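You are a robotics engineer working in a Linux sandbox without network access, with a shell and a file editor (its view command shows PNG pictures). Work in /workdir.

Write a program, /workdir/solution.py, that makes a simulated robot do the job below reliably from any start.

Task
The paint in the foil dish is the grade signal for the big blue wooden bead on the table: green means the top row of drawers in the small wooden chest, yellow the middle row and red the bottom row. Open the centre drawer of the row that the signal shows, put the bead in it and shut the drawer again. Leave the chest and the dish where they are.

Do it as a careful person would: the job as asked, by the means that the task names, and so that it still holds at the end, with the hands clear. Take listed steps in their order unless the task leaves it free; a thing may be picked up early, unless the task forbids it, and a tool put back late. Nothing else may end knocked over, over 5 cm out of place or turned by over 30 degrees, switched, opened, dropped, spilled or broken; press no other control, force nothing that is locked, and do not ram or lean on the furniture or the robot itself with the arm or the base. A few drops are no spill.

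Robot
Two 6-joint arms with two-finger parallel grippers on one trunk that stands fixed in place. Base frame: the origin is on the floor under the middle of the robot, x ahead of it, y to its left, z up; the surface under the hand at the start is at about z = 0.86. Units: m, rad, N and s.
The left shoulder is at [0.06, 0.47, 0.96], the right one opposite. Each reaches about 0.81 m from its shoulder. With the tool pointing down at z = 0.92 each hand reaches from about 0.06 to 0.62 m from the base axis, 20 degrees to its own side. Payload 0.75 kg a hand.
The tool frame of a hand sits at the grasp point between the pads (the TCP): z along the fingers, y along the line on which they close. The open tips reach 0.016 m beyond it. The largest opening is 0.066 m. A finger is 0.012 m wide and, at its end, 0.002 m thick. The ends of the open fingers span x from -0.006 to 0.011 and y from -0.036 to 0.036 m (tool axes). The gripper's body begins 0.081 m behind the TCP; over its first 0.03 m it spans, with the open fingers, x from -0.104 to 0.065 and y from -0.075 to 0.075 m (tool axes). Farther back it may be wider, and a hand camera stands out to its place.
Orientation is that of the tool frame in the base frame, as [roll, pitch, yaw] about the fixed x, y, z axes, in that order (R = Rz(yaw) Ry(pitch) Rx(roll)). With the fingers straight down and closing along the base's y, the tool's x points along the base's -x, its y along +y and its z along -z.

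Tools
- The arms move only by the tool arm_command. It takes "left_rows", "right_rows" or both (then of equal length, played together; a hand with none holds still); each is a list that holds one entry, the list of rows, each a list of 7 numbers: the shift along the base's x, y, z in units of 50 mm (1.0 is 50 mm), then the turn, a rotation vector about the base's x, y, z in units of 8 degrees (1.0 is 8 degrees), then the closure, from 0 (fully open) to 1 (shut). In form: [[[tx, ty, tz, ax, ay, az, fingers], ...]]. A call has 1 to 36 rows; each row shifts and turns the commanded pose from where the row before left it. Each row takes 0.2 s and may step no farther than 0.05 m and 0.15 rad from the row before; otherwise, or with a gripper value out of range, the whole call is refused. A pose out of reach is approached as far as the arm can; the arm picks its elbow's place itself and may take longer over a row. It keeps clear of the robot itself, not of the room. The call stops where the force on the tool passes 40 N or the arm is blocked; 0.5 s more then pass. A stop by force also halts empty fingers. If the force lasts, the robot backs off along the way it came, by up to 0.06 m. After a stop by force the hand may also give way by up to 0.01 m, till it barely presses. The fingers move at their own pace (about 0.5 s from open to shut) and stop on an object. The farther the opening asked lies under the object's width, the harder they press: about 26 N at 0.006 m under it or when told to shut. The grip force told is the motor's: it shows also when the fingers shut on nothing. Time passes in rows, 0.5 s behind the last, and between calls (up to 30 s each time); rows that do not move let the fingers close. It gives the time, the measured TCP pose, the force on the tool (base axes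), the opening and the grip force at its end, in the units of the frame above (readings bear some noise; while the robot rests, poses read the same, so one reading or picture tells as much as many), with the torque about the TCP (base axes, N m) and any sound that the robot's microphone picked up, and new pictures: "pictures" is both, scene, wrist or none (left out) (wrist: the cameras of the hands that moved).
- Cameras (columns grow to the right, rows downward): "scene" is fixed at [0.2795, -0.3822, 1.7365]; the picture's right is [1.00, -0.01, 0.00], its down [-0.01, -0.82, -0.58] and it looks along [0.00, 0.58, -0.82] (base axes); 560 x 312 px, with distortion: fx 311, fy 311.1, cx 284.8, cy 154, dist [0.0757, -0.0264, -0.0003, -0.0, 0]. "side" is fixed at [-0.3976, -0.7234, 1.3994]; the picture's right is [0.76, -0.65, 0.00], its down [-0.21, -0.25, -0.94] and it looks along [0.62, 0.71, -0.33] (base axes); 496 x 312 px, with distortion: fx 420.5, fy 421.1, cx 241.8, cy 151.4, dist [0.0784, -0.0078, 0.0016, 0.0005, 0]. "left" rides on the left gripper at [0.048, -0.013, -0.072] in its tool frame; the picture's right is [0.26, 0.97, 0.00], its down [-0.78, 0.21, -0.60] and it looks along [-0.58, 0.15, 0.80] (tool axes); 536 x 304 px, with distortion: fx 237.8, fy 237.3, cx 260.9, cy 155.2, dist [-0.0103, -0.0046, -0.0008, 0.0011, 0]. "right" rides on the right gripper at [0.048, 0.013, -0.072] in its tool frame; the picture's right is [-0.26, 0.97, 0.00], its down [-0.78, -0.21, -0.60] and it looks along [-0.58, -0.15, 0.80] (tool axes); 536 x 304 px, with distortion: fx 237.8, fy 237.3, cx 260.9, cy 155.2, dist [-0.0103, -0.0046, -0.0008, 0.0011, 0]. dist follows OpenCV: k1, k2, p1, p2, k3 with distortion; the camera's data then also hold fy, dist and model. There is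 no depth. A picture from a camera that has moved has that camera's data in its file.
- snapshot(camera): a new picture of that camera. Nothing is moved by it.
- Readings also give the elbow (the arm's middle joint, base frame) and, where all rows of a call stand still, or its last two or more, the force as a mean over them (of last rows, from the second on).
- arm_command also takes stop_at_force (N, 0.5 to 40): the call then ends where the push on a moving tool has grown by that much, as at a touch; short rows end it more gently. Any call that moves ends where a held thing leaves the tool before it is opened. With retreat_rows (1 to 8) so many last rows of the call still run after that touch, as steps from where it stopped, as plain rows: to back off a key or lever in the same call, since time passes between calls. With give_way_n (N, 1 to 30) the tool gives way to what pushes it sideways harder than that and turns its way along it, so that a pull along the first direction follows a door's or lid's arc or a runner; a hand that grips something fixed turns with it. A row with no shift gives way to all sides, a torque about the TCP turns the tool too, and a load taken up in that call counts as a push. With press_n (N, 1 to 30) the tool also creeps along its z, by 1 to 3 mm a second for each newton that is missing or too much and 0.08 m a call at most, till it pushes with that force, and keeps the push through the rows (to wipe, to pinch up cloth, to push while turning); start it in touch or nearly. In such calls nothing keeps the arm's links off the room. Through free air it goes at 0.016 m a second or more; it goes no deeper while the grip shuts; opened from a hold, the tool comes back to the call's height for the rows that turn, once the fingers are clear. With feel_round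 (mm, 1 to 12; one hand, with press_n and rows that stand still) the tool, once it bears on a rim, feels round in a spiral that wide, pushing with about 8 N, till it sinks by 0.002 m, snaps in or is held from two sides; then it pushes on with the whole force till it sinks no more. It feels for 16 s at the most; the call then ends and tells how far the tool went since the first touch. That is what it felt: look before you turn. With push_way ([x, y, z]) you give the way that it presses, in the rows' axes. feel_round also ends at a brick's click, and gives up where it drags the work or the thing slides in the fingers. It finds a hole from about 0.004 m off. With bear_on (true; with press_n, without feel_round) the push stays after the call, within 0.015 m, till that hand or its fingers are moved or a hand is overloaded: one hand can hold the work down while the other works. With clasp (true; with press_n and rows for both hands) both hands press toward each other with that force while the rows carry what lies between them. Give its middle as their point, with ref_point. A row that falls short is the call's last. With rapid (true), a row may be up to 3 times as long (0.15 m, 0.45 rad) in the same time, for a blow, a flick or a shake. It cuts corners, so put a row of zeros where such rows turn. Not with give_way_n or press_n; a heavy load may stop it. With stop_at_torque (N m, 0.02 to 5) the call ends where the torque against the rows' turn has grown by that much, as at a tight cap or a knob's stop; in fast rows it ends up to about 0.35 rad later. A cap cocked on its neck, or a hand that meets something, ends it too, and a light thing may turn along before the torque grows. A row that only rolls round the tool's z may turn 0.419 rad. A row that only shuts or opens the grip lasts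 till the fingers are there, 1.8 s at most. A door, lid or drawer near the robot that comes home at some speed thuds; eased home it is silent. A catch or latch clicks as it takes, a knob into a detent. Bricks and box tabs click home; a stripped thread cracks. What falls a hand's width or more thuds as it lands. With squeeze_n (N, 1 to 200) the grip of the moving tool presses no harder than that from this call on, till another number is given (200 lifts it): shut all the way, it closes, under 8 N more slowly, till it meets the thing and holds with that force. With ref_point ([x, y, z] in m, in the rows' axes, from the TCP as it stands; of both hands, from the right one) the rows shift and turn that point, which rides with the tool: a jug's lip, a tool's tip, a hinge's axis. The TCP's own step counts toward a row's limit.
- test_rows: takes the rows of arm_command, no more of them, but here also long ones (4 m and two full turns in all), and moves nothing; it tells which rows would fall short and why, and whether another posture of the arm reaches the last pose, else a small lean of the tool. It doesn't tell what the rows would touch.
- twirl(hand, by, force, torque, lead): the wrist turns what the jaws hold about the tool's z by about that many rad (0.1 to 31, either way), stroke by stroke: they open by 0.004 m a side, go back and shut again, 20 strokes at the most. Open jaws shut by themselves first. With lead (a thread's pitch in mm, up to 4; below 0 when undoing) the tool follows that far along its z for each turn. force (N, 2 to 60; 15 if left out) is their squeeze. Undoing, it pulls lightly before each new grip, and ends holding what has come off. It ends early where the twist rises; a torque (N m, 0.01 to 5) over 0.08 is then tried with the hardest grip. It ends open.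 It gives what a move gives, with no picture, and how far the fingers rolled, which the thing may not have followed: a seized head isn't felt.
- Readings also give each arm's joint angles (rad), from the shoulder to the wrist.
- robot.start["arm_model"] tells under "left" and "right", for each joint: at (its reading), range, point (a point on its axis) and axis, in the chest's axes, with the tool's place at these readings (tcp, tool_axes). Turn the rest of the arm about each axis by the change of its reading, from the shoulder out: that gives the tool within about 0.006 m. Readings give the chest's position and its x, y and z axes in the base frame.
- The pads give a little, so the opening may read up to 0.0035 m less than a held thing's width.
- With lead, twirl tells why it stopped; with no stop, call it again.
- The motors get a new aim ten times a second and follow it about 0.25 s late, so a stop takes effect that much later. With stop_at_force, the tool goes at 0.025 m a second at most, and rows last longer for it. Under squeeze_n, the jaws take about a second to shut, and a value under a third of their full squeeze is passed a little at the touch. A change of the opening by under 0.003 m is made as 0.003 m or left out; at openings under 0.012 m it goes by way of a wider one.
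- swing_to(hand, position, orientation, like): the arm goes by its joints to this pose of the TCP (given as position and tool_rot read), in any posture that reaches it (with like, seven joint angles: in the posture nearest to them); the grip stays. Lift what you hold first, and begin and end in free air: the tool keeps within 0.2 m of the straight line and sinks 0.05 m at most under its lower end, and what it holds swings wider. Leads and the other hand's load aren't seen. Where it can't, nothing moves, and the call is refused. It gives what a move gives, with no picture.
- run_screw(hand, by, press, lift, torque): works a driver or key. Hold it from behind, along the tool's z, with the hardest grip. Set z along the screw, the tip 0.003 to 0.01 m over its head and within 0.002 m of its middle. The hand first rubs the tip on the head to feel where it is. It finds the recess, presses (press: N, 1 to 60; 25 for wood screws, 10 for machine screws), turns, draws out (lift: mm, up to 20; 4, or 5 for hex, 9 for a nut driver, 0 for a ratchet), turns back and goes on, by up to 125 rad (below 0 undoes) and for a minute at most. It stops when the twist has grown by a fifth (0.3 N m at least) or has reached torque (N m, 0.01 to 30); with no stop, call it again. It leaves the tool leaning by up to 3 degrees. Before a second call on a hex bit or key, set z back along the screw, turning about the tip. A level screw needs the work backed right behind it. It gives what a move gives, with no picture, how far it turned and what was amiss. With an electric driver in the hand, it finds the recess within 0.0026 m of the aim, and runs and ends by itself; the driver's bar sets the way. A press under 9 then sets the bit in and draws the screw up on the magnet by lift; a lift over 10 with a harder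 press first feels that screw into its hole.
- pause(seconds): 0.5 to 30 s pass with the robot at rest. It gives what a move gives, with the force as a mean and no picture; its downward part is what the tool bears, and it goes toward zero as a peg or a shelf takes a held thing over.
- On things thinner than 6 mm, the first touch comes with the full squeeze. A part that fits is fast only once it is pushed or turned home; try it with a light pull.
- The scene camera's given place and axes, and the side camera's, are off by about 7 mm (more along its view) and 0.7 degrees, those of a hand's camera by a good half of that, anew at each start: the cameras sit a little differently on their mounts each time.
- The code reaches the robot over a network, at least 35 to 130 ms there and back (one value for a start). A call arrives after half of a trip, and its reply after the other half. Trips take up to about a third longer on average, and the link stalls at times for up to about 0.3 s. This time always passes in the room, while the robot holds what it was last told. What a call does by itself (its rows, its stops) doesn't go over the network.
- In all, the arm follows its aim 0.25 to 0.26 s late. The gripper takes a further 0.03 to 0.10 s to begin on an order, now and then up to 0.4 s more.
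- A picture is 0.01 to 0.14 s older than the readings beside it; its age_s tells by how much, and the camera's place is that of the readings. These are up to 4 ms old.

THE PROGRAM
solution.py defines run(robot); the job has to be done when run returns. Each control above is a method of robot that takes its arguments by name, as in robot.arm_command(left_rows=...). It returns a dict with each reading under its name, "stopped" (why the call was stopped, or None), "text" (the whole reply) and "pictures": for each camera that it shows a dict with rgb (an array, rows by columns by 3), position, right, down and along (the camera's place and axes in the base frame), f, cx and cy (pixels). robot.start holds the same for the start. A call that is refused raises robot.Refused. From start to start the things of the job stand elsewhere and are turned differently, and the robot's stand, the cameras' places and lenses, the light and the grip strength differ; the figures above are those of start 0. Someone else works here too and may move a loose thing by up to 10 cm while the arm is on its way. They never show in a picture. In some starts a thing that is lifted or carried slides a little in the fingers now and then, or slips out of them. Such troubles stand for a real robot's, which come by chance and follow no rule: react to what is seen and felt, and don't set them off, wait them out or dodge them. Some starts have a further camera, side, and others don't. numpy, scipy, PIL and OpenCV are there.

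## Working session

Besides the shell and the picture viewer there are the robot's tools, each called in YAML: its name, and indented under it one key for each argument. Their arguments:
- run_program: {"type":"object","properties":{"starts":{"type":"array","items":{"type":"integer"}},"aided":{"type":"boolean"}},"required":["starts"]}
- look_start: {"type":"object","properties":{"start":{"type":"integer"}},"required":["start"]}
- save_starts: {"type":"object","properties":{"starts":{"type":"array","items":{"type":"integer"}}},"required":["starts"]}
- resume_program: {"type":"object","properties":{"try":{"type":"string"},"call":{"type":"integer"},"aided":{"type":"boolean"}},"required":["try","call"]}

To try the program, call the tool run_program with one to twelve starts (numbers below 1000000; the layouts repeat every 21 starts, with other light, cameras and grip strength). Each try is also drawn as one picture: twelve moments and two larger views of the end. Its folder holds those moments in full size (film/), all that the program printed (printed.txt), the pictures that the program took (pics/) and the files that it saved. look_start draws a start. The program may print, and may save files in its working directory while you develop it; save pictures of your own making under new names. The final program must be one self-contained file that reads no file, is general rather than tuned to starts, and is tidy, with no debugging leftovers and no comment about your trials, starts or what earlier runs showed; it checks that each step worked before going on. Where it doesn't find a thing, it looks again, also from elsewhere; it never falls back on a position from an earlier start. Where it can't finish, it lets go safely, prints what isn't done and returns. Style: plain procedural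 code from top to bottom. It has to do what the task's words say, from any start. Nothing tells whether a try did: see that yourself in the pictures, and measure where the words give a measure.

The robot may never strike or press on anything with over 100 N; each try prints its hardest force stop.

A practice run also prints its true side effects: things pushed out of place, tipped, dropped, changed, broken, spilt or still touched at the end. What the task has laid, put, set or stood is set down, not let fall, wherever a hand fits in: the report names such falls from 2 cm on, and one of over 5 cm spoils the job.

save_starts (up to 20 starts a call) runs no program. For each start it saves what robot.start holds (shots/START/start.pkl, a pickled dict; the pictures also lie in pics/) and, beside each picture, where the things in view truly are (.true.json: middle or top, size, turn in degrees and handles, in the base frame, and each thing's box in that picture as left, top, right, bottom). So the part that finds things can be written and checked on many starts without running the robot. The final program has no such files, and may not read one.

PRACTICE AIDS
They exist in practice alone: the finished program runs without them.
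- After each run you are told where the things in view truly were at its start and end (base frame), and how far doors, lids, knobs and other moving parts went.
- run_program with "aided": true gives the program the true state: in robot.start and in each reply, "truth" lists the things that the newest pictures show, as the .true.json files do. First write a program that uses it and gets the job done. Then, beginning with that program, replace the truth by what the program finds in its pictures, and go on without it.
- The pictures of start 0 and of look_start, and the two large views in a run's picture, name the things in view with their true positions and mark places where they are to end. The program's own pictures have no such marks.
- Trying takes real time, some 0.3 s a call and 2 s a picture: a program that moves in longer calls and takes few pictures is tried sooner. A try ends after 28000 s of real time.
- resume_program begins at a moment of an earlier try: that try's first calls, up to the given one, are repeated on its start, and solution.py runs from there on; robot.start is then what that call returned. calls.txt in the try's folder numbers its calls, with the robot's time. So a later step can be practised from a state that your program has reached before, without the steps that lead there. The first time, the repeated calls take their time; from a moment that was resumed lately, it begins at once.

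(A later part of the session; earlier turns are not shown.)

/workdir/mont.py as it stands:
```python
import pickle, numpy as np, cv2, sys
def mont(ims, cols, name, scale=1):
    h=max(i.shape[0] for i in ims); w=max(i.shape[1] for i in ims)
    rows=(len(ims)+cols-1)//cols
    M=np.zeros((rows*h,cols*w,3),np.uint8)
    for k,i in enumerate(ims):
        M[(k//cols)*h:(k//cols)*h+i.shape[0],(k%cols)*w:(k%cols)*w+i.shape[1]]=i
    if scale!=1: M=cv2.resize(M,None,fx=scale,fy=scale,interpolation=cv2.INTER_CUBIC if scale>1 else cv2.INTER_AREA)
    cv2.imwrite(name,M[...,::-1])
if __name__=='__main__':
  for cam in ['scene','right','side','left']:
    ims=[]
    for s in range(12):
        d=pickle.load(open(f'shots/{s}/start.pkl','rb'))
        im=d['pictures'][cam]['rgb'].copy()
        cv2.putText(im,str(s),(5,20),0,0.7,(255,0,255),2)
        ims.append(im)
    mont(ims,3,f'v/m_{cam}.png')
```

run_program:
  starts: [101,102,103,104,105,106,107,108,109,110,111,112]

```text
start 101: the program ran to its end; ended at 166 s after 90 calls; force stops 0; side effects: none; picture: runs/021_start101/film.png
truly, at the start (base frame, m): blanks drawer middle [0.535, 0.04, 0.949], slid to 0.0 (shut 0.0, open 0.11); big bead middle [0.34, -0.16, 0.868], turned -180.0 degrees; badges drawer middle [0.535, -0.084, 1.013], slid to 0.0 (shut 0.0, open 0.11); beads drawer middle [0.535, 0.04, 1.013], slid to 0.0 (shut 0.0, open 0.11); pictures drawer middle [0.535, 0.164, 1.013], slid to 0.0 (shut 0.0, open 0.11); pegs drawer middle [0.535, -0.084, 0.949], slid to 0.0 (shut 0.0, open 0.11); buttons drawer middle [0.535, 0.164, 0.949], slid to 0.0 (shut 0.0, open 0.11); small wooden chest middle [0.54, 0.04, 0.959], turned -180.0 degrees; erasers drawer middle [0.535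, -0.084, 0.885], slid to 0.0 (shut 0.0, open 0.11); foil dish middle [0.35, -0.34, 0.872], turned -180.0 degrees; spools drawer middle [0.535, 0.04, 0.885], slid to 0.0 (shut 0.0, open 0.11); corks drawer middle [0.535, 0.164, 0.885], slid to 0.0 (shut 0.0, open 0.11); glue stick cap middle [0.54, -0.32, 0.943], turned -90.0 degrees; blunt pencil middle [0.558, -0.222, 0.864], turned -91.0 degrees; glue stick middle [0.54, -0.32, 0.904], turned -90.0 degrees; blunt pencil middle [0.578, -0.191, 0.864], turned -97.0 degrees
truly, at the end (base frame, m): blanks drawer middle [0.535, 0.04, 0.949], slid to 0.0 (shut 0.0, open 0.11); big bead middle [0.539, 0.04, 0.943], turned -140.0 degrees; foil dish middle [0.35, -0.34, 0.872], turned -180.0 degrees; glue stick cap middle [0.54, -0.32, 0.943], turned -90.0 degrees; rubber stamp middle [0.54, -0.42, 0.899], turned -102.0 degrees; glue stick middle [0.54, -0.32, 0.904], turned -90.0 degrees; pictures drawer middle [0.535, 0.164, 1.013], slid to 0.0 (shut 0.0, open 0.11); buttons drawer middle [0.535, 0.164, 0.949], slid to 0.0 (shut 0.0, open 0.11); flower painting middle [0.555, 0.32, 0.86], turned -169.0 degrees
truly, parts that move: blanks drawer slides from 0 (shut) to 110 (open) mm: 0 at the start, 0 to 102.4 on the way, 0 at the end; badges drawer slides from 0 (shut) to 110 (open) mm: 0 at the start, 0 to 0 on the way, 0 at the end; beads drawer slides from 0 (shut) to 110 (open) mm: 0 at the start, 0 to 0 on the way, 0 at the end; pictures drawer slides from 0 (shut) to 110 (open) mm: 0 at the start, 0 to 0 on the way, 0 at the end; pegs drawer slides from 0 (shut) to 110 (open) mm: 0 at the start, 0 to 0 on the way, 0 at the end; buttons drawer slides from 0 (shut) to 110 (open) mm: 0 at the start, 0 to 0 on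 the way, 0 at the end; erasers drawer slides from 0 (shut) to 110 (open) mm: 0 at the start, 0 to 0 on the way, 0 at the end; spools drawer slides from 0 (shut) to 110 (open) mm: 0 at the start, 0 to 0 on the way, 0 at the end
The paint is yellow.
The bead is in its drawer and the drawer is shut.

start 102: the program ran to its end; ended at 171 s after 91 calls; force stops 0; side effects: none; picture: runs/021_start102/film.png
truly, at the start (base frame, m): blanks drawer middle [0.535, 0.04, 0.949], slid to 0.0 (shut 0.0, open 0.11); big bead middle [0.34, -0.16, 0.868], turned 180.0 degrees; pictures drawer middle [0.535, 0.164, 1.013], slid to 0.0 (shut 0.0, open 0.11); beads drawer middle [0.535, 0.04, 1.013], slid to 0.0 (shut 0.0, open 0.11); badges drawer middle [0.535, -0.084, 1.013], slid to 0.0 (shut 0.0, open 0.11); buttons drawer middle [0.535, 0.164, 0.949], slid to 0.0 (shut 0.0, open 0.11); small wooden chest middle [0.54, 0.04, 0.959], turned 180.0 degrees; pegs drawer middle [0.535, -0.084, 0.949], slid to 0.0 (shut 0.0, open 0.11); foil dish middle [0.35, -0.34, 0.872], turned 180.0 degrees; corks drawer middle [0.535, 0.164, 0.885], slid to 0.0 (shut 0.0, open 0.11); spools drawer middle [0.535, 0.04, 0.885], slid to 0.0 (shut 0.0, open 0.11); glue stick cap middle [0.54, -0.32, 0.943], turned -90.0 degrees; erasers drawer middle [0.535, -0.084, 0.885], slid to 0.0 (shut 0.0, open 0.11); glue stick middle [0.54, -0.32, 0.904], turned -90.0 degrees; blunt pencil middle [0.558, -0.223, 0.864], turned -91.0 degrees
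truly, at the end (base frame, m): blanks drawer middle [0.536, 0.039, 0.949], slid to 0.0 (shut 0.0, open 0.11); big bead middle [0.543, 0.038, 0.943], turned -137.0 degrees; foil dish middle [0.35, -0.34, 0.872], turned 180.0 degrees; glue stick cap middle [0.54, -0.32, 0.943], turned -90.0 degrees; rubber stamp middle [0.54, -0.42, 0.899], turned -102.0 degrees; glue stick middle [0.54, -0.32, 0.904], turned -90.0 degrees; pictures drawer middle [0.535, 0.163, 1.013], slid to 0.0 (shut 0.0, open 0.11); flower painting middle [0.555, 0.32, 0.86], turned -169.0 degrees; buttons drawer middle [0.535, 0.163, 0.949], slid to 0.0 (shut 0.0, open 0.11)
truly, parts that move: blanks drawer slides from 0 (shut) to 110 (open) mm: 0 at the start, 0 to 104.7 on the way, 0 at the end; pictures drawer slides from 0 (shut) to 110 (open) mm: 0 at the start, 0 to 0 on the way, 0 at the end; beads drawer slides from 0 (shut) to 110 (open) mm: 0 at the start, 0 to 0 on the way, 0 at the end; badges drawer slides from 0 (shut) to 110 (open) mm: 0 at the start, 0 to 0 on the way, 0 at the end; buttons drawer slides from 0 (shut) to 110 (open) mm: 0 at the start, 0 to 0 on the way, 0 at the end; pegs drawer slides from 0 (shut) to 110 (open) mm: 0 at the start, 0 to 0 on the way, 0 at the end; corks drawer slides from 0 (shut) to 110 (open) mm: 0 at the start, 0 to 0 on the way, 0 at the end; spools drawer slides from 0 (shut) to 110 (open) mm: 0 at the start, 0 to 0 on the way, 0 at the end
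The paint is yellow.
The bead is in its drawer and the drawer is shut.

start 103: the program ran to its end; ended at 171 s after 100 calls; force stops 0; side effects: none; picture: runs/021_start103/film.png
truly, at the start (base frame, m): blanks drawer middle [0.535, 0.04, 0.949], slid to 0.0 (shut 0.0, open 0.11); big bead middle [0.34, -0.16, 0.868], turned 180.0 degrees; badges drawer middle [0.535, -0.084, 1.013], slid to 0.0 (shut 0.0, open 0.11); beads drawer middle [0.535, 0.04, 1.013], slid to 0.0 (shut 0.0, open 0.11); pictures drawer middle [0.535, 0.164, 1.013], slid to 0.0 (shut 0.0, open 0.11); pegs drawer middle [0.535, -0.084, 0.949], slid to 0.0 (shut 0.0, open 0.11); buttons drawer middle [0.535, 0.164, 0.949], slid to 0.0 (shut 0.0, open 0.11); small wooden chest middle [0.54, 0.04, 0.959], turned 180.0 degrees; erasers drawer middle [0.535, -0.084, 0.885], slid to 0.0 (shut 0.0, open 0.11); foil dish middle [0.35, -0.34, 0.872], turned 180.0 degrees; spools drawer middle [0.535, 0.04, 0.885], slid to 0.0 (shut 0.0, open 0.11); corks drawer middle [0.535, 0.164, 0.885], slid to 0.0 (shut 0.0, open 0.11); glue stick cap middle [0.54, -0.32, 0.943], turned -90.0 degrees; blunt pencil middle [0.558, -0.223, 0.864], turned -91.0 degrees; blunt pencil middle [0.578, -0.191, 0.864], turned -97.0 degrees; glue stick middle [0.54, -0.32, 0.904], turned -90.0 degrees
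truly, at the end (base frame, m): blanks drawer middle [0.537, 0.04, 0.949], slid to 0.0 (shut 0.0, open 0.11); big bead middle [0.524, 0.04, 0.943], turned -137.0 degrees; foil dish middle [0.35, -0.34, 0.872], turned 180.0 degrees; glue stick cap middle [0.54, -0.32, 0.943], turned -90.0 degrees; rubber stamp middle [0.54, -0.42, 0.899], turned -102.0 degrees; glue stick middle [0.54, -0.32, 0.904], turned -90.0 degrees; wooden plaque middle [0.56, -0.54, 0.864], turned 180.0 degrees
truly, parts that move: blanks drawer slides from 0 (shut) to 110 (open) mm: 0 at the start, 0 to 104.5 on the way, 0 at the end; badges drawer slides from 0 (shut) to 110 (open) mm: 0 at the start, 0 to 0 on the way, 0 at the end; beads drawer slides from 0 (shut) to 110 (open) mm: 0 at the start, 0 to 0 on the way, 0 at the end; pictures drawer slides from 0 (shut) to 110 (open) mm: 0 at the start, 0 to 0 on the way, 0 at the end; pegs drawer slides from 0 (shut) to 110 (open) mm: 0 at the start, 0 to 0 on the way, 0 at the end; buttons drawer slides from 0 (shut) to 110 (open) mm: 0 at the start, 0 to 0 on the way, 0 at the end; erasers drawer slides from 0 (shut) to 110 (open) mm: 0 at the start, 0 to 0 on the way, 0 at the end; spools drawer slides from 0 (shut) to 110 (open) mm: 0 at the start, 0 to 0 on the way, 0 at the end
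The paint is yellow.
The bead is in its drawer and the drawer is shut.

start 104: the program ran to its end; ended at 172 s after 99 calls; force stops 0; side effects: none; picture: runs/021_start104/film.png
truly, at the start (base frame, m): blanks drawer middle [0.535, 0.04, 0.949], slid to 0.0 (shut 0.0, open 0.11); big bead middle [0.34, -0.16, 0.868], turned -180.0 degrees; badges drawer middle [0.535, -0.084, 1.013], slid to 0.0 (shut 0.0, open 0.11); pegs drawer middle [0.535, -0.084, 0.949], slid to 0.0 (shut 0.0, open 0.11); beads drawer middle [0.535, 0.04, 1.013], slid to 0.0 (shut 0.0, open 0.11); foil dish middle [0.35, -0.34, 0.872], turned -180.0 degrees; erasers drawer middle [0.535, -0.084, 0.885], slid to 0.0 (shut 0.0, open 0.11); small wooden chest middle [0.54, 0.04, 0.959], turned -180.0 degrees; glue stick cap middle [0.54, -0.32, 0.943], turned -90.0 degrees; pictures drawer middle [0.535, 0.164, 1.013], slid to 0.0 (shut 0.0, open 0.11); flower painting middle [0.555, 0.32, 0.86], turned -169.0 degrees; glue stick middle [0.54, -0.32, 0.904], turned -90.0 degrees; blunt pencil middle [0.558, -0.222, 0.864], turned -91.0 degrees; spools drawer middle [0.535, 0.04, 0.885], slid to 0.0 (shut 0.0, open 0.11); buttons drawer middle [0.535, 0.164, 0.949], slid to 0.0 (shut 0.0, open 0.11); blunt pencil middle [0.578, -0.191, 0.864], turned -97.0 degrees
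truly, at the end (base frame, m): blanks drawer middle [0.535, 0.039, 0.949], slid to 0.0 (shut 0.0, open 0.11); foil dish middle [0.35, -0.34, 0.872], turned -180.0 degrees; glue stick cap middle [0.54, -0.32, 0.943], turned -90.0 degrees; pictures drawer middle [0.534, 0.163, 1.013], slid to 0.0 (shut 0.0, open 0.11); rubber stamp middle [0.54, -0.42, 0.899], turned -102.0 degrees; glue stick middle [0.54, -0.32, 0.904], turned -90.0 degrees; buttons drawer middle [0.534, 0.163, 0.949], slid to 0.0 (shut 0.0, open 0.11); flower painting middle [0.555, 0.32, 0.86], turned -169.0 degrees; wooden plaque middle [0.56, -0.54, 0.864], turned -180.0 degrees
truly, parts that move: blanks drawer slides from 0 (shut) to 110 (open) mm: 0 at the start, 0 to 103.6 on the way, 0 at the end; badges drawer slides from 0 (shut) to 110 (open) mm: 0 at the start, 0 to 0 on the way, 0 at the end; pegs drawer slides from 0 (shut) to 110 (open) mm: 0 at the start, 0 to 0 on the way, 0 at the end; beads drawer slides from 0 (shut) to 110 (open) mm: 0 at the start, 0 to 0 on the way, 0 at the end; erasers drawer slides from 0 (shut) to 110 (open) mm: 0 at the start, 0 to 0 on the way, 0 at the end; pictures drawer slides from 0 (shut) to 110 (open) mm: 0 at the start, 0 to 0 on the way, 0 at the end; spools drawer slides from 0 (shut) to 110 (open) mm: 0 at the start, 0 to 0 on the way, 0 at the end; buttons drawer slides from 0 (shut) to 110 (open) mm: 0 at the start, 0 to 0 on the way, 0 at the end
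The paint is yellow.
The bead is in its drawer and the drawer is shut.

start 105: the program ran to its end; ended at 168 s after 86 calls; force stops 0; side effects: none; picture: runs/021_start105/film.png
truly, at the start (base frame, m): blanks drawer middle [0.535, 0.04, 0.949], slid to 0.0 (shut 0.0, open 0.11); big bead middle [0.34, -0.16, 0.868], turned 180.0 degrees; pictures drawer middle [0.535, 0.164, 1.013], slid to 0.0 (shut 0.0, open 0.11); badges drawer middle [0.535, -0.084, 1.013], slid to 0.0 (shut 0.0, open 0.11); beads drawer middle [0.535, 0.04, 1.013], slid to 0.0 (shut 0.0, open 0.11); buttons drawer middle [0.535, 0.164, 0.949], slid to 0.0 (shut 0.0, open 0.11); pegs drawer middle [0.535, -0.084, 0.949], slid to 0.0 (shut 0.0, open 0.11); small wooden chest middle [0.54, 0.04, 0.959], turned 180.0 degrees; foil dish middle [0.35, -0.34, 0.872], turned 180.0 degrees; corks drawer middle [0.535, 0.164, 0.885], slid to 0.0 (shut 0.0, open 0.11); erasers drawer middle [0.535, -0.084, 0.885], slid to 0.0 (shut 0.0, open 0.11); spools drawer middle [0.535, 0.04, 0.885], slid to 0.0 (shut 0.0, open 0.11); glue stick cap middle [0.54, -0.32, 0.943], turned -90.0 degrees; glue stick middle [0.54, -0.32, 0.904], turned -90.0 degrees; blunt pencil middle [0.558, -0.223, 0.864], turned -91.0 degrees; blunt pencil middle [0.578, -0.191, 0.864], turned -97.0 degrees
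truly, at the end (base frame, m): blanks drawer middle [0.535, 0.039, 0.949], slid to 0.0 (shut 0.0, open 0.11); big bead middle [0.537, 0.04, 0.943], turned -130.0 degrees; foil dish middle [0.35, -0.34, 0.872], turned 180.0 degrees; glue stick cap middle [0.54, -0.32, 0.943], turned -90.0 degrees; rubber stamp middle [0.54, -0.42, 0.899], turned -102.0 degrees; glue stick middle [0.54, -0.32, 0.904], turned -90.0 degrees; pictures drawer middle [0.535, 0.163, 1.013], slid to 0.0 (shut 0.0, open 0.11); flower painting middle [0.555, 0.32, 0.86], turned -169.0 degrees; buttons drawer middle [0.535, 0.163, 0.949], slid to 0.0 (shut 0.0, open 0.11); wooden plaque middle [0.56, -0.54, 0.864], turned 180.0 degrees
truly, parts that move: blanks drawer slides from 0 (shut) to 110 (open) mm: 0 at the start, 0 to 101.5 on the way, 0 at the end; pictures drawer slides from 0 (shut) to 110 (open) mm: 0 at the start, 0 to 0 on the way, 0 at the end; badges drawer slides from 0 (shut) to 110 (open) mm: 0 at the start, 0 to 0 on the way, 0 at the end; beads drawer slides from 0 (shut) to 110 (open) mm: 0 at the start, 0 to 0 on the way, 0 at the end; buttons drawer slides from 0 (shut) to 110 (open) mm: 0 at the start, 0 to 0 on the way, 0 at the end; pegs drawer slides from 0 (shut) to 110 (open) mm: 0 at the start, 0 to 0 on the way, 0 at the end; corks drawer slides from 0 (shut) to 110 (open) mm: 0 at the start, 0 to 0 on the way, 0 at the end; erasers drawer slides from 0 (shut) to 110 (open) mm: 0 at the start, 0 to 0 on the way, 0 at the end
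The paint is yellow.
The bead is in its drawer and the drawer is shut.

start 106: the program ran to its end; ended at 166 s after 86 calls; force stops 0; side effects: none; picture: runs/021_start106/film.png
truly, at the start (base frame, m): blanks drawer middle [0.535, 0.04, 0.949], slid to 0.0 (shut 0.0, open 0.11); big bead middle [0.34, -0.16, 0.868], turned -180.0 degrees; badges drawer middle [0.535, -0.084, 1.013], slid to 0.0 (shut 0.0, open 0.11); pictures drawer middle [0.535, 0.164, 1.013], slid to 0.0 (shut 0.0, open 0.11); beads drawer middle [0.535, 0.04, 1.013], slid to 0.0 (shut 0.0, open 0.11); pegs drawer middle [0.535, -0.084, 0.949], slid to 0.0 (shut 0.0, open 0.11); buttons drawer middle [0.535, 0.164, 0.949], slid to 0.0 (shut 0.0, open 0.11); small wooden chest middle [0.54, 0.04, 0.959], turned -180.0 degrees; foil dish middle [0.35, -0.34, 0.872], turned -180.0 degrees; erasers drawer middle [0.535, -0.084, 0.885], slid to 0.0 (shut 0.0, open 0.11); corks drawer middle [0.535, 0.164, 0.885], slid to 0.0 (shut 0.0, open 0.11); spools drawer middle [0.535, 0.04, 0.885], slid to 0.0 (shut 0.0, open 0.11); glue stick cap middle [0.54, -0.32, 0.943], turned -90.0 degrees; blunt pencil middle [0.558, -0.222, 0.864], turned -91.0 degrees; glue stick middle [0.54, -0.32, 0.904], turned -90.0 degrees; blunt pencil middle [0.578, -0.191, 0.864], turned -97.0 degrees
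truly, at the end (base frame, m): blanks drawer middle [0.535, 0.039, 0.949], slid to 0.0 (shut 0.0, open 0.11); big bead middle [0.538, 0.04, 0.943], turned -140.0 degrees; foil dish middle [0.35, -0.34, 0.872], turned -180.0 degrees; glue stick cap middle [0.54, -0.32, 0.943], turned -90.0 degrees; rubber stamp middle [0.54, -0.42, 0.899], turned -102.0 degrees; glue stick middle [0.54, -0.32, 0.904], turned -90.0 degrees; pictures drawer middle [0.535, 0.163, 1.013], slid to 0.0 (shut 0.0, open 0.11); buttons drawer middle [0.535, 0.163, 0.949], slid to 0.0 (shut 0.0, open 0.11); flower painting middle [0.555, 0.32, 0.86], turned -169.0 degrees; wooden plaque middle [0.56, -0.54, 0.864], turned -180.0 degrees
truly, parts that move: blanks drawer slides from 0 (shut) to 110 (open) mm: 0 at the start, 0 to 103.4 on the way, 0 at the end; badges drawer slides from 0 (shut) to 110 (open) mm: 0 at the start, 0 to 0 on the way, 0 at the end; pictures drawer slides from 0 (shut) to 110 (open) mm: 0 at the start, 0 to 0 on the way, 0 at the end; beads drawer slides from 0 (shut) to 110 (open) mm: 0 at the start, 0 to 0 on the way, 0 at the end; pegs drawer slides from 0 (shut) to 110 (open) mm: 0 at the start, 0 to 0 on the way, 0 at the end; buttons drawer slides from 0 (shut) to 110 (open) mm: 0 at the start, 0 to 0 on the way, 0 at the end; erasers drawer slides from 0 (shut) to 110 (open) mm: 0 at the start, 0 to 0 on the way, 0 at the end; corks drawer slides from 0 (shut) to 110 (open) mm: 0 at the start, 0 to 0 on the way, 0 at the end
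The paint is yellow.
The bead is in its drawer and the drawer is shut.

start 107: the program ran to its end; ended at 226 s after 121 calls; force stops 0; side effects: none; picture: runs/021_start107/film.png
truly, at the start (base frame, m): blanks drawer middle [0.535, 0.04, 0.949], slid to 0.0 (shut 0.0, open 0.11); big bead middle [0.34, -0.16, 0.868], turned 180.0 degrees; badges drawer middle [0.535, -0.084, 1.013], slid to 0.0 (shut 0.0, open 0.11); beads drawer middle [0.535, 0.04, 1.013], slid to 0.0 (shut 0.0, open 0.11); pictures drawer middle [0.535, 0.164, 1.013], slid to 0.0 (shut 0.0, open 0.11); pegs drawer middle [0.535, -0.084, 0.949], slid to 0.0 (shut 0.0, open 0.11); buttons drawer middle [0.535, 0.164, 0.949], slid to 0.0 (shut 0.0, open 0.11); small wooden chest middle [0.54, 0.04, 0.959], turned 180.0 degrees; erasers drawer middle [0.535, -0.084, 0.885], slid to 0.0 (shut 0.0, open 0.11); foil dish middle [0.35, -0.34, 0.872], turned 180.0 degrees; spools drawer middle [0.535, 0.04, 0.885], slid to 0.0 (shut 0.0, open 0.11); corks drawer middle [0.535, 0.164, 0.885], slid to 0.0 (shut 0.0, open 0.11); glue stick cap middle [0.54, -0.32, 0.943], turned -90.0 degrees; blunt pencil middle [0.558, -0.223, 0.864], turned -91.0 degrees; glue stick middle [0.54, -0.32, 0.904], turned -90.0 degrees; blunt pencil middle [0.578, -0.191, 0.864], turned -97.0 degrees
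truly, at the end (base frame, m): blanks drawer middle [0.535, 0.039, 0.949], slid to 0.0 (shut 0.0, open 0.11); foil dish middle [0.35, -0.34, 0.872], turned 180.0 degrees; glue stick cap middle [0.54, -0.32, 0.943], turned -90.0 degrees; rubber stamp middle [0.54, -0.42, 0.899], turned -102.0 degrees; glue stick middle [0.54, -0.32, 0.904], turned -90.0 degrees; pictures drawer middle [0.535, 0.163, 1.013], slid to 0.0 (shut 0.0, open 0.11); buttons drawer middle [0.535, 0.163, 0.949], slid to 0.0 (shut 0.0, open 0.11); flower painting middle [0.555, 0.32, 0.86], turned -169.0 degrees
truly, parts that move: blanks drawer slides from 0 (shut) to 110 (open) mm: 0 at the start, 0 to 102.6 on the way, 0 at the end; badges drawer slides from 0 (shut) to 110 (open) mm: 0 at the start, 0 to 0 on the way, 0 at the end; beads drawer slides from 0 (shut) to 110 (open) mm: 0 at the start, 0 to 0 on the way, 0 at the end; pictures drawer slides from 0 (shut) to 110 (open) mm: 0 at the start, 0 to 0 on the way, 0 at the end; pegs drawer slides from 0 (shut) to 110 (open) mm: 0 at the start, 0 to 0 on the way, 0 at the end; buttons drawer slides from 0 (shut) to 110 (open) mm: 0 at the start, 0 to 0 on the way, 0 at the end; erasers drawer slides from 0 (shut) to 110 (open) mm: 0 at the start, 0 to 0 on the way, 0 at the end; spools drawer slides from 0 (shut) to 110 (open) mm: 0 at the start, 0 to 0 on the way, 0 at the end
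The paint is yellow.
The bead is in its drawer and the drawer is shut.

start 108: the program ran to its end; ended at 175 s after 96 calls; force stops 0; side effects: none; picture: runs/021_start108/film.png
truly, at the start (base frame, m): blanks drawer middle [0.535, 0.04, 0.949], slid to 0.0 (shut 0.0, open 0.11); big bead middle [0.34, -0.16, 0.868], turned -180.0 degrees; badges drawer middle [0.535, -0.084, 1.013], slid to 0.0 (shut 0.0, open 0.11); pegs drawer middle [0.535, -0.084, 0.949], slid to 0.0 (shut 0.0, open 0.11); beads drawer middle [0.535, 0.04, 1.013], slid to 0.0 (shut 0.0, open 0.11); foil dish middle [0.35, -0.34, 0.872], turned -180.0 degrees; erasers drawer middle [0.535, -0.084, 0.885], slid to 0.0 (shut 0.0, open 0.11); small wooden chest middle [0.54, 0.04, 0.959], turned -180.0 degrees; glue stick cap middle [0.54, -0.32, 0.943], turned -90.0 degrees; pictures drawer middle [0.535, 0.164, 1.013], slid to 0.0 (shut 0.0, open 0.11); flower painting middle [0.555, 0.32, 0.86], turned -169.0 degrees; glue stick middle [0.54, -0.32, 0.904], turned -90.0 degrees; blunt pencil middle [0.558, -0.222, 0.864], turned -91.0 degrees; spools drawer middle [0.535, 0.04, 0.885], slid to 0.0 (shut 0.0, open 0.11); buttons drawer middle [0.535, 0.164, 0.949], slid to 0.0 (shut 0.0, open 0.11); blunt pencil middle [0.578, -0.191, 0.864], turned -97.0 degrees
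truly, at the end (base frame, m): blanks drawer middle [0.537, 0.038, 0.949], slid to 0.0 (shut 0.0, open 0.11); big bead middle [0.54, 0.038, 0.943], turned -127.0 degrees; foil dish middle [0.35, -0.34, 0.872], turned -180.0 degrees; glue stick cap middle [0.54, -0.32, 0.943], turned -90.0 degrees; pictures drawer middle [0.536, 0.162, 1.013], slid to 0.0 (shut 0.0, open 0.11); rubber stamp middle [0.54, -0.42, 0.899], turned -102.0 degrees; glue stick middle [0.54, -0.32, 0.904], turned -90.0 degrees; buttons drawer middle [0.536, 0.162, 0.949], slid to 0.0 (shut 0.0, open 0.11); flower painting middle [0.555, 0.32, 0.86], turned -169.0 degrees; wooden plaque middle [0.56, -0.54, 0.864], turned -180.0 degrees
truly, parts that move: blanks drawer slides from 0 (shut) to 110 (open) mm: 0 at the start, 0 to 103.2 on the way, 0 at the end; badges drawer slides from 0 (shut) to 110 (open) mm: 0 at the start, 0 to 0 on the way, 0 at the end; pegs drawer slides from 0 (shut) to 110 (open) mm: 0 at the start, 0 to 0 on the way, 0 at the end; beads drawer slides from 0 (shut) to 110 (open) mm: 0 at the start, 0 to 0 on the way, 0 at the end; erasers drawer slides from 0 (shut) to 110 (open) mm: 0 at the start, 0 to 0 on the way, 0 at the end; pictures drawer slides from 0 (shut) to 110 (open) mm: 0 at the start, 0 to 0 on the way, 0 at the end; spools drawer slides from 0 (shut) to 110 (open) mm: 0 at the start, 0 to 0 on the way, 0 at the end; buttons drawer slides from 0 (shut) to 110 (open) mm: 0 at the start, 0 to 0 on the way, 0 at the end
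The paint is yellow.
The bead is in its drawer and the drawer is shut.

start 109: the program ran to its end; ended at 267 s after 149 calls; force stops 0; side effects: none; picture: runs/021_start109/film.png
truly, at the start (base frame, m): blanks drawer middle [0.535, 0.04, 0.949], slid to 0.0 (shut 0.0, open 0.11); big bead middle [0.34, -0.16, 0.868], turned -180.0 degrees; badges drawer middle [0.535, -0.084, 1.013], slid to 0.0 (shut 0.0, open 0.11); pictures drawer middle [0.535, 0.164, 1.013], slid to 0.0 (shut 0.0, open 0.11); beads drawer middle [0.535, 0.04, 1.013], slid to 0.0 (shut 0.0, open 0.11); pegs drawer middle [0.535, -0.084, 0.949], slid to 0.0 (shut 0.0, open 0.11); buttons drawer middle [0.535, 0.164, 0.949], slid to 0.0 (shut 0.0, open 0.11); small wooden chest middle [0.54, 0.04, 0.959], turned -180.0 degrees; erasers drawer middle [0.535, -0.084, 0.885], slid to 0.0 (shut 0.0, open 0.11); foil dish middle [0.35, -0.34, 0.872], turned -180.0 degrees; corks drawer middle [0.535, 0.164, 0.885], slid to 0.0 (shut 0.0, open 0.11); spools drawer middle [0.535, 0.04, 0.885], slid to 0.0 (shut 0.0, open 0.11); glue stick cap middle [0.54, -0.32, 0.943], turned -90.0 degrees; blunt pencil middle [0.558, -0.222, 0.864], turned -91.0 degrees; glue stick middle [0.54, -0.32, 0.904], turned -90.0 degrees; blunt pencil middle [0.578, -0.191, 0.864], turned -97.0 degrees
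truly, at the end (base frame, m): blanks drawer middle [0.535, 0.04, 0.949], slid to 0.0002 (shut 0.0, open 0.11); big bead middle [0.57, 0.046, 0.943], turned -49.0 degrees; foil dish middle [0.35, -0.34, 0.872], turned -180.0 degrees; glue stick cap middle [0.54, -0.32, 0.943], turned -90.0 degrees; glue stick middle [0.54, -0.32, 0.904], turned -90.0 degrees; rubber stamp middle [0.54, -0.42, 0.899], turned -102.0 degrees; pictures drawer middle [0.535, 0.164, 1.013], slid to 0.0 (shut 0.0, open 0.11); buttons drawer middle [0.535, 0.164, 0.949], slid to 0.0 (shut 0.0, open 0.11); flower painting middle [0.555, 0.32, 0.86], turned -169.0 degrees
truly, parts that move: blanks drawer slides from 0 (shut) to 110 (open) mm: 0 at the start, 0 to 102.2 on the way, 0.2 at the end; badges drawer slides from 0 (shut) to 110 (open) mm: 0 at the start, 0 to 0 on the way, 0 at the end; pictures drawer slides from 0 (shut) to 110 (open) mm: 0 at the start, 0 to 0 on the way, 0 at the end; beads drawer slides from 0 (shut) to 110 (open) mm: 0 at the start, 0 to 0 on the way, 0 at the end; pegs drawer slides from 0 (shut) to 110 (open) mm: 0 at the start, 0 to 0 on the way, 0 at the end; buttons drawer slides from 0 (shut) to 110 (open) mm: 0 at the start, 0 to 0 on the way, 0 at the end; erasers drawer slides from 0 (shut) to 110 (open) mm: 0 at the start, 0 to 0 on the way, 0 at the end; corks drawer slides from 0 (shut) to 110 (open) mm: 0 at the start, 0 to 0 on the way, 0 at the end
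The paint is yellow.
The bead is in its drawer and the drawer is shut.

start 110: the program ran to its end; ended at 167 s after 87 calls; force stops 0; side effects: none; picture: runs/021_start110/film.png
truly, at the start (base frame, m): blanks drawer middle [0.535, 0.04, 0.949], slid to 0.0 (shut 0.0, open 0.11); big bead middle [0.34, -0.16, 0.868], turned 180.0 degrees; badges drawer middle [0.535, -0.084, 1.013], slid to 0.0 (shut 0.0, open 0.11); pictures drawer middle [0.535, 0.164, 1.013], slid to 0.0 (shut 0.0, open 0.11); beads drawer middle [0.535, 0.04, 1.013], slid to 0.0 (shut 0.0, open 0.11); pegs drawer middle [0.535, -0.084, 0.949], slid to 0.0 (shut 0.0, open 0.11); buttons drawer middle [0.535, 0.164, 0.949], slid to 0.0 (shut 0.0, open 0.11); small wooden chest middle [0.54, 0.04, 0.959], turned 180.0 degrees; foil dish middle [0.35, -0.34, 0.872], turned 180.0 degrees; erasers drawer middle [0.535, -0.084, 0.885], slid to 0.0 (shut 0.0, open 0.11); corks drawer middle [0.535, 0.164, 0.885], slid to 0.0 (shut 0.0, open 0.11); spools drawer middle [0.535, 0.04, 0.885], slid to 0.0 (shut 0.0, open 0.11); glue stick cap middle [0.54, -0.32, 0.943], turned -90.0 degrees; blunt pencil middle [0.558, -0.223, 0.864], turned -91.0 degrees; glue stick middle [0.54, -0.32, 0.904], turned -90.0 degrees; blunt pencil middle [0.578, -0.191, 0.864], turned -97.0 degrees
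truly, at the end (base frame, m): blanks drawer middle [0.535, 0.039, 0.949], slid to 0.0 (shut 0.0, open 0.11); big bead middle [0.535, 0.039, 0.943], turned -135.0 degrees; foil dish middle [0.35, -0.34, 0.872], turned 180.0 degrees; glue stick cap middle [0.54, -0.32, 0.943], turned -90.0 degrees; rubber stamp middle [0.54, -0.42, 0.899], turned -102.0 degrees; glue stick middle [0.54, -0.32, 0.904], turned -90.0 degrees; pictures drawer middle [0.535, 0.163, 1.013], slid to 0.0 (shut 0.0, open 0.11); buttons drawer middle [0.535, 0.163, 0.949], slid to 0.0 (shut 0.0, open 0.11); flower painting middle [0.555, 0.32, 0.86], turned -169.0 degrees; wooden plaque middle [0.56, -0.54, 0.864], turned 180.0 degrees
truly, parts that move: blanks drawer slides from 0 (shut) to 110 (open) mm: 0 at the start, 0 to 102.5 on the way, 0 at the end; badges drawer slides from 0 (shut) to 110 (open) mm: 0 at the start, 0 to 0 on the way, 0 at the end; pictures drawer slides from 0 (shut) to 110 (open) mm: 0 at the start, 0 to 0 on the way, 0 at the end; beads drawer slides from 0 (shut) to 110 (open) mm: 0 at the start, 0 to 0 on the way, 0 at the end; pegs drawer slides from 0 (shut) to 110 (open) mm: 0 at the start, 0 to 0 on the way, 0 at the end; buttons drawer slides from 0 (shut) to 110 (open) mm: 0 at the start, 0 to 0 on the way, 0 at the end; erasers drawer slides from 0 (shut) to 110 (open) mm: 0 at the start, 0 to 0 on the way, 0 at the end; corks drawer slides from 0 (shut) to 110 (open) mm: 0 at the start, 0 to 0 on the way, 0 at the end
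The paint is yellow.
The bead is in its drawer and the drawer is shut.

start 111: the program ran to its end; ended at 167 s after 87 calls; force stops 0; side effects: none; picture: runs/021_start111/film.png
truly, at the start (base frame, m): blanks drawer middle [0.535, 0.04, 0.949], slid to 0.0 (shut 0.0, open 0.11); big bead middle [0.34, -0.16, 0.868], turned 180.0 degrees; badges drawer middle [0.535, -0.084, 1.013], slid to 0.0 (shut 0.0, open 0.11); pictures drawer middle [0.535, 0.164, 1.013], slid to 0.0 (shut 0.0, open 0.11); beads drawer middle [0.535, 0.04, 1.013], slid to 0.0 (shut 0.0, open 0.11); pegs drawer middle [0.535, -0.084, 0.949], slid to 0.0 (shut 0.0, open 0.11); buttons drawer middle [0.535, 0.164, 0.949], slid to 0.0 (shut 0.0, open 0.11); small wooden chest middle [0.54, 0.04, 0.959], turned 180.0 degrees; foil dish middle [0.35, -0.34, 0.872], turned 180.0 degrees; erasers drawer middle [0.535, -0.084, 0.885], slid to 0.0 (shut 0.0, open 0.11); corks drawer middle [0.535, 0.164, 0.885], slid to 0.0 (shut 0.0, open 0.11); spools drawer middle [0.535, 0.04, 0.885], slid to 0.0 (shut 0.0, open 0.11); glue stick cap middle [0.54, -0.32, 0.943], turned -90.0 degrees; blunt pencil middle [0.558, -0.223, 0.864], turned -91.0 degrees; glue stick middle [0.54, -0.32, 0.904], turned -90.0 degrees; blunt pencil middle [0.578, -0.191, 0.864], turned -97.0 degrees
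truly, at the end (base frame, m): blanks drawer middle [0.536, 0.038, 0.949], slid to 0.0 (shut 0.0, open 0.11); big bead middle [0.54, 0.039, 0.943], turned -133.0 degrees; foil dish middle [0.35, -0.34, 0.872], turned 180.0 degrees; glue stick cap middle [0.54, -0.32, 0.943], turned -90.0 degrees; rubber stamp middle [0.54, -0.42, 0.899], turned -102.0 degrees; glue stick middle [0.54, -0.32, 0.904], turned -90.0 degrees; pictures drawer middle [0.535, 0.162, 1.013], slid to 0.0 (shut 0.0, open 0.11); buttons drawer middle [0.535, 0.162, 0.949], slid to 0.0 (shut 0.0, open 0.11); flower painting middle [0.555, 0.32, 0.86], turned -169.0 degrees
truly, parts that move: blanks drawer slides from 0 (shut) to 110 (open) mm: 0 at the start, 0 to 102.6 on the way, 0 at the end; badges drawer slides from 0 (shut) to 110 (open) mm: 0 at the start, 0 to 0 on the way, 0 at the end; pictures drawer slides from 0 (shut) to 110 (open) mm: 0 at the start, 0 to 0 on the way, 0 at the end; beads drawer slides from 0 (shut) to 110 (open) mm: 0 at the start, 0 to 0 on the way, 0 at the end; pegs drawer slides from 0 (shut) to 110 (open) mm: 0 at the start, 0 to 0 on the way, 0 at the end; buttons drawer slides from 0 (shut) to 110 (open) mm: 0 at the start, 0 to 0 on the way, 0 at the end; erasers drawer slides from 0 (shut) to 110 (open) mm: 0 at the start, 0 to 0 on the way, 0 at the end; corks drawer slides from 0 (shut) to 110 (open) mm: 0 at the start, 0 to 0 on the way, 0 at the end
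The paint is yellow.
The bead is in its drawer and the drawer is shut.

start 112: the program ran to its end; ended at 166 s after 89 calls; force stops 0; side effects: none; picture: runs/021_start112/film.png
truly, at the start (base frame, m): blanks drawer middle [0.535, 0.04, 0.949], slid to 0.0 (shut 0.0, open 0.11); big bead middle [0.34, -0.16, 0.868], turned -180.0 degrees; badges drawer middle [0.535, -0.084, 1.013], slid to 0.0 (shut 0.0, open 0.11); pictures drawer middle [0.535, 0.164, 1.013], slid to 0.0 (shut 0.0, open 0.11); beads drawer middle [0.535, 0.04, 1.013], slid to 0.0 (shut 0.0, open 0.11); pegs drawer middle [0.535, -0.084, 0.949], slid to 0.0 (shut 0.0, open 0.11); buttons drawer middle [0.535, 0.164, 0.949], slid to 0.0 (shut 0.0, open 0.11); small wooden chest middle [0.54, 0.04, 0.959], turned -180.0 degrees; foil dish middle [0.35, -0.34, 0.872], turned -180.0 degrees; erasers drawer middle [0.535, -0.084, 0.885], slid to 0.0 (shut 0.0, open 0.11); corks drawer middle [0.535, 0.164, 0.885], slid to 0.0 (shut 0.0, open 0.11); glue stick cap middle [0.54, -0.32, 0.943], turned -90.0 degrees; spools drawer middle [0.535, 0.04, 0.885], slid to 0.0 (shut 0.0, open 0.11); blunt pencil middle [0.558, -0.222, 0.864], turned -91.0 degrees; glue stick middle [0.54, -0.32, 0.904], turned -90.0 degrees; blunt pencil middle [0.578, -0.191, 0.864], turned -97.0 degrees
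truly, at the end (base frame, m): blanks drawer middle [0.536, 0.039, 0.949], slid to 0.0 (shut 0.0, open 0.11); foil dish middle [0.35, -0.34, 0.872], turned -180.0 degrees; glue stick cap middle [0.54, -0.32, 0.943], turned -90.0 degrees; rubber stamp middle [0.54, -0.42, 0.899], turned -102.0 degrees; glue stick middle [0.54, -0.32, 0.904], turned -90.0 degrees; pictures drawer middle [0.535, 0.163, 1.013], slid to 0.0 (shut 0.0, open 0.11); wooden plaque middle [0.56, -0.54, 0.864], turned -180.0 degrees
truly, parts that move: blanks drawer slides from 0 (shut) to 110 (open) mm: 0 at the start, 0 to 102.6 on the way, 0 at the end; badges drawer slides from 0 (shut) to 110 (open) mm: 0 at the start, 0 to 0 on the way, 0 at the end; pictures drawer slides from 0 (shut) to 110 (open) mm: 0 at the start, 0 to 0 on the way, 0 at the end; beads drawer slides from 0 (shut) to 110 (open) mm: 0 at the start, 0 to 0 on the way, 0 at the end; pegs drawer slides from 0 (shut) to 110 (open) mm: 0 at the start, 0 to 0 on the way, 0 at the end; buttons drawer slides from 0 (shut) to 110 (open) mm: 0 at the start, 0 to 0 on the way, 0 at the end; erasers drawer slides from 0 (shut) to 110 (open) mm: 0 at the start, 0 to 0 on the way, 0 at the end; corks drawer slides from 0 (shut) to 110 (open) mm: 0 at the start, 0 to 0 on the way, 0 at the end
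The paint is yellow.
The bead is in its drawer and the drawer is shut.
```

```bash
cd /workdir; for s in 104 107 109 112; do echo $s; ls runs/021_start$s/pics | grep png | tr '\n' ' '; echo; done; ls runs/021_start107; head -5 runs/021_start107/calls.txt | cut -c1-200; grep -il thud runs/021*/calls.txt; cat > t40.py <<'E'
import glob,sys,cv2,numpy as np
from PIL import Image
from mont import mont
ims=[]
for a in sys.argv[3:]:
    s,sl=a.split(':',1); fs=sorted(glob.glob(f'runs/{s}/pics/*.png'))
    for f in eval('fs['+sl+']'):
        im=np.array(Image.open(f).convert('RGB'))
        if 'left' in f or 'right' in f: im=im[::-1,::-1].copy()
        cv2.putText(im,s[4:]+' '+f.split('/')[-1],(5,18),0,0.6,(255,0,255),2); ims.append(im)
mont(ims,int(sys.argv[1]),'v/t40.png',scale=float(sys.argv[2]))
E
python t40.py 3 0.9 021_start104:-5:-2 021_start107:-5:-2 021_start112:-5:-2
```

```text
104
000_left.png 000_right.png 000_scene.png 000_side.png 002_left.png 006_right.png 008_left.png 010_right.png 011_scene.png 012_side.png 015_left.png 018_left.png 020_left.png 040_left.png 043_left.png 046_left.png 048_left.png 052_left.png 056_left.png 059_left.png 061_left.png 093_left.png 095_left.png 098_left.png 100_left.png 118_left.png 
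107
000_left.png 000_right.png 000_scene.png 000_side.png 002_left.png 006_right.png 008_left.png 009_right.png 010_scene.png 011_side.png 014_left.png 017_left.png 019_left.png 039_left.png 041_left.png 044_left.png 046_left.png 050_left.png 054_left.png 059_right.png 063_right.png 067_right.png 070_right.png 073_right.png 090_left.png 093_left.png 097_left.png 101_left.png 118_left.png 121_left.png 123_left.png 125_left.png 142_left.png 
109
000_left.png 000_right.png 000_scene.png 000_side.png 002_left.png 006_right.png 008_left.png 009_right.png 011_scene.png 012_side.png 015_left.png 018_left.png 020_left.png 040_left.png 043_left.png 046_left.png 048_left.png 052_left.png 056_left.png 059_left.png 065_right.png 069_right.png 073_right.png 076_right.png 079_right.png 082_right.png 085_right.png 088_right.png 091_right.png 094_right.png 098_right.png 114_left.png 118_left.png 121_left.png 126_left.png 132_left.png 149_left.png 151_left.png 153_left.png 155_left.png 175_left.png 
112
000_left.png 000_right.png 000_scene.png 000_side.png 002_left.png 006_right.png 008_left.png 009_right.png 011_scene.png 012_side.png 015_left.png 018_left.png 020_left.png 039_left.png 042_left.png 045_left.png 047_left.png 051_left.png 055_left.png 059_left.png 062_left.png 066_left.png 083_left.png 085_left.png 088_left.png 090_left.png 109_left.png 
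calls.txt
film
film.png
pics
printed.txt
solution.py
1 1.8 s arm_command
2 2.6 s arm_command
3 4.6 s arm_command
4 6.2 s arm_command
5 7.0 s arm_command
```

View /workdir/v/t40.png

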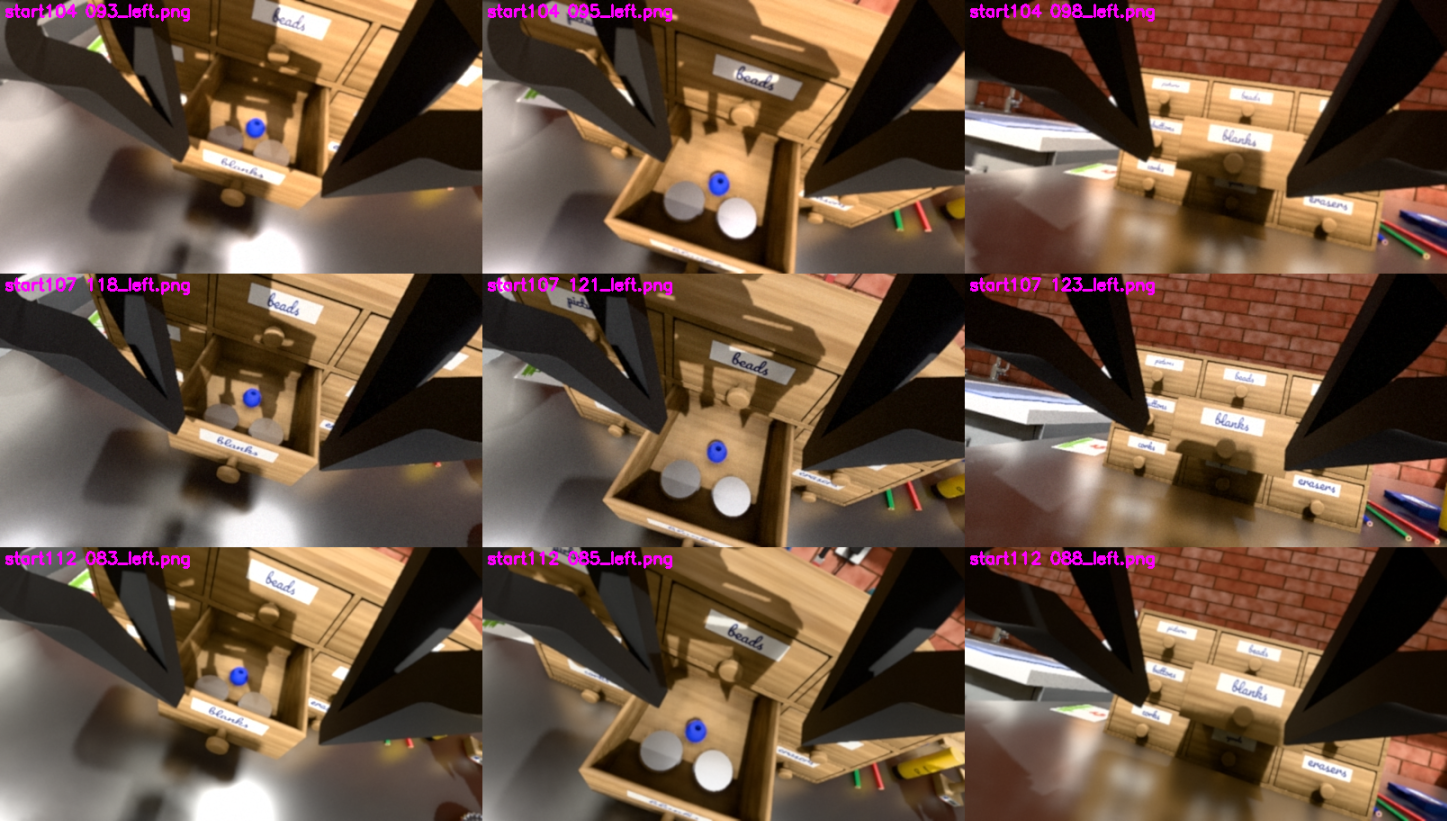

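```bash
cd /workdir; python t40.py 5 0.6 021_start107:17:28 021_start109:17:36
```

```text
(no output)
```

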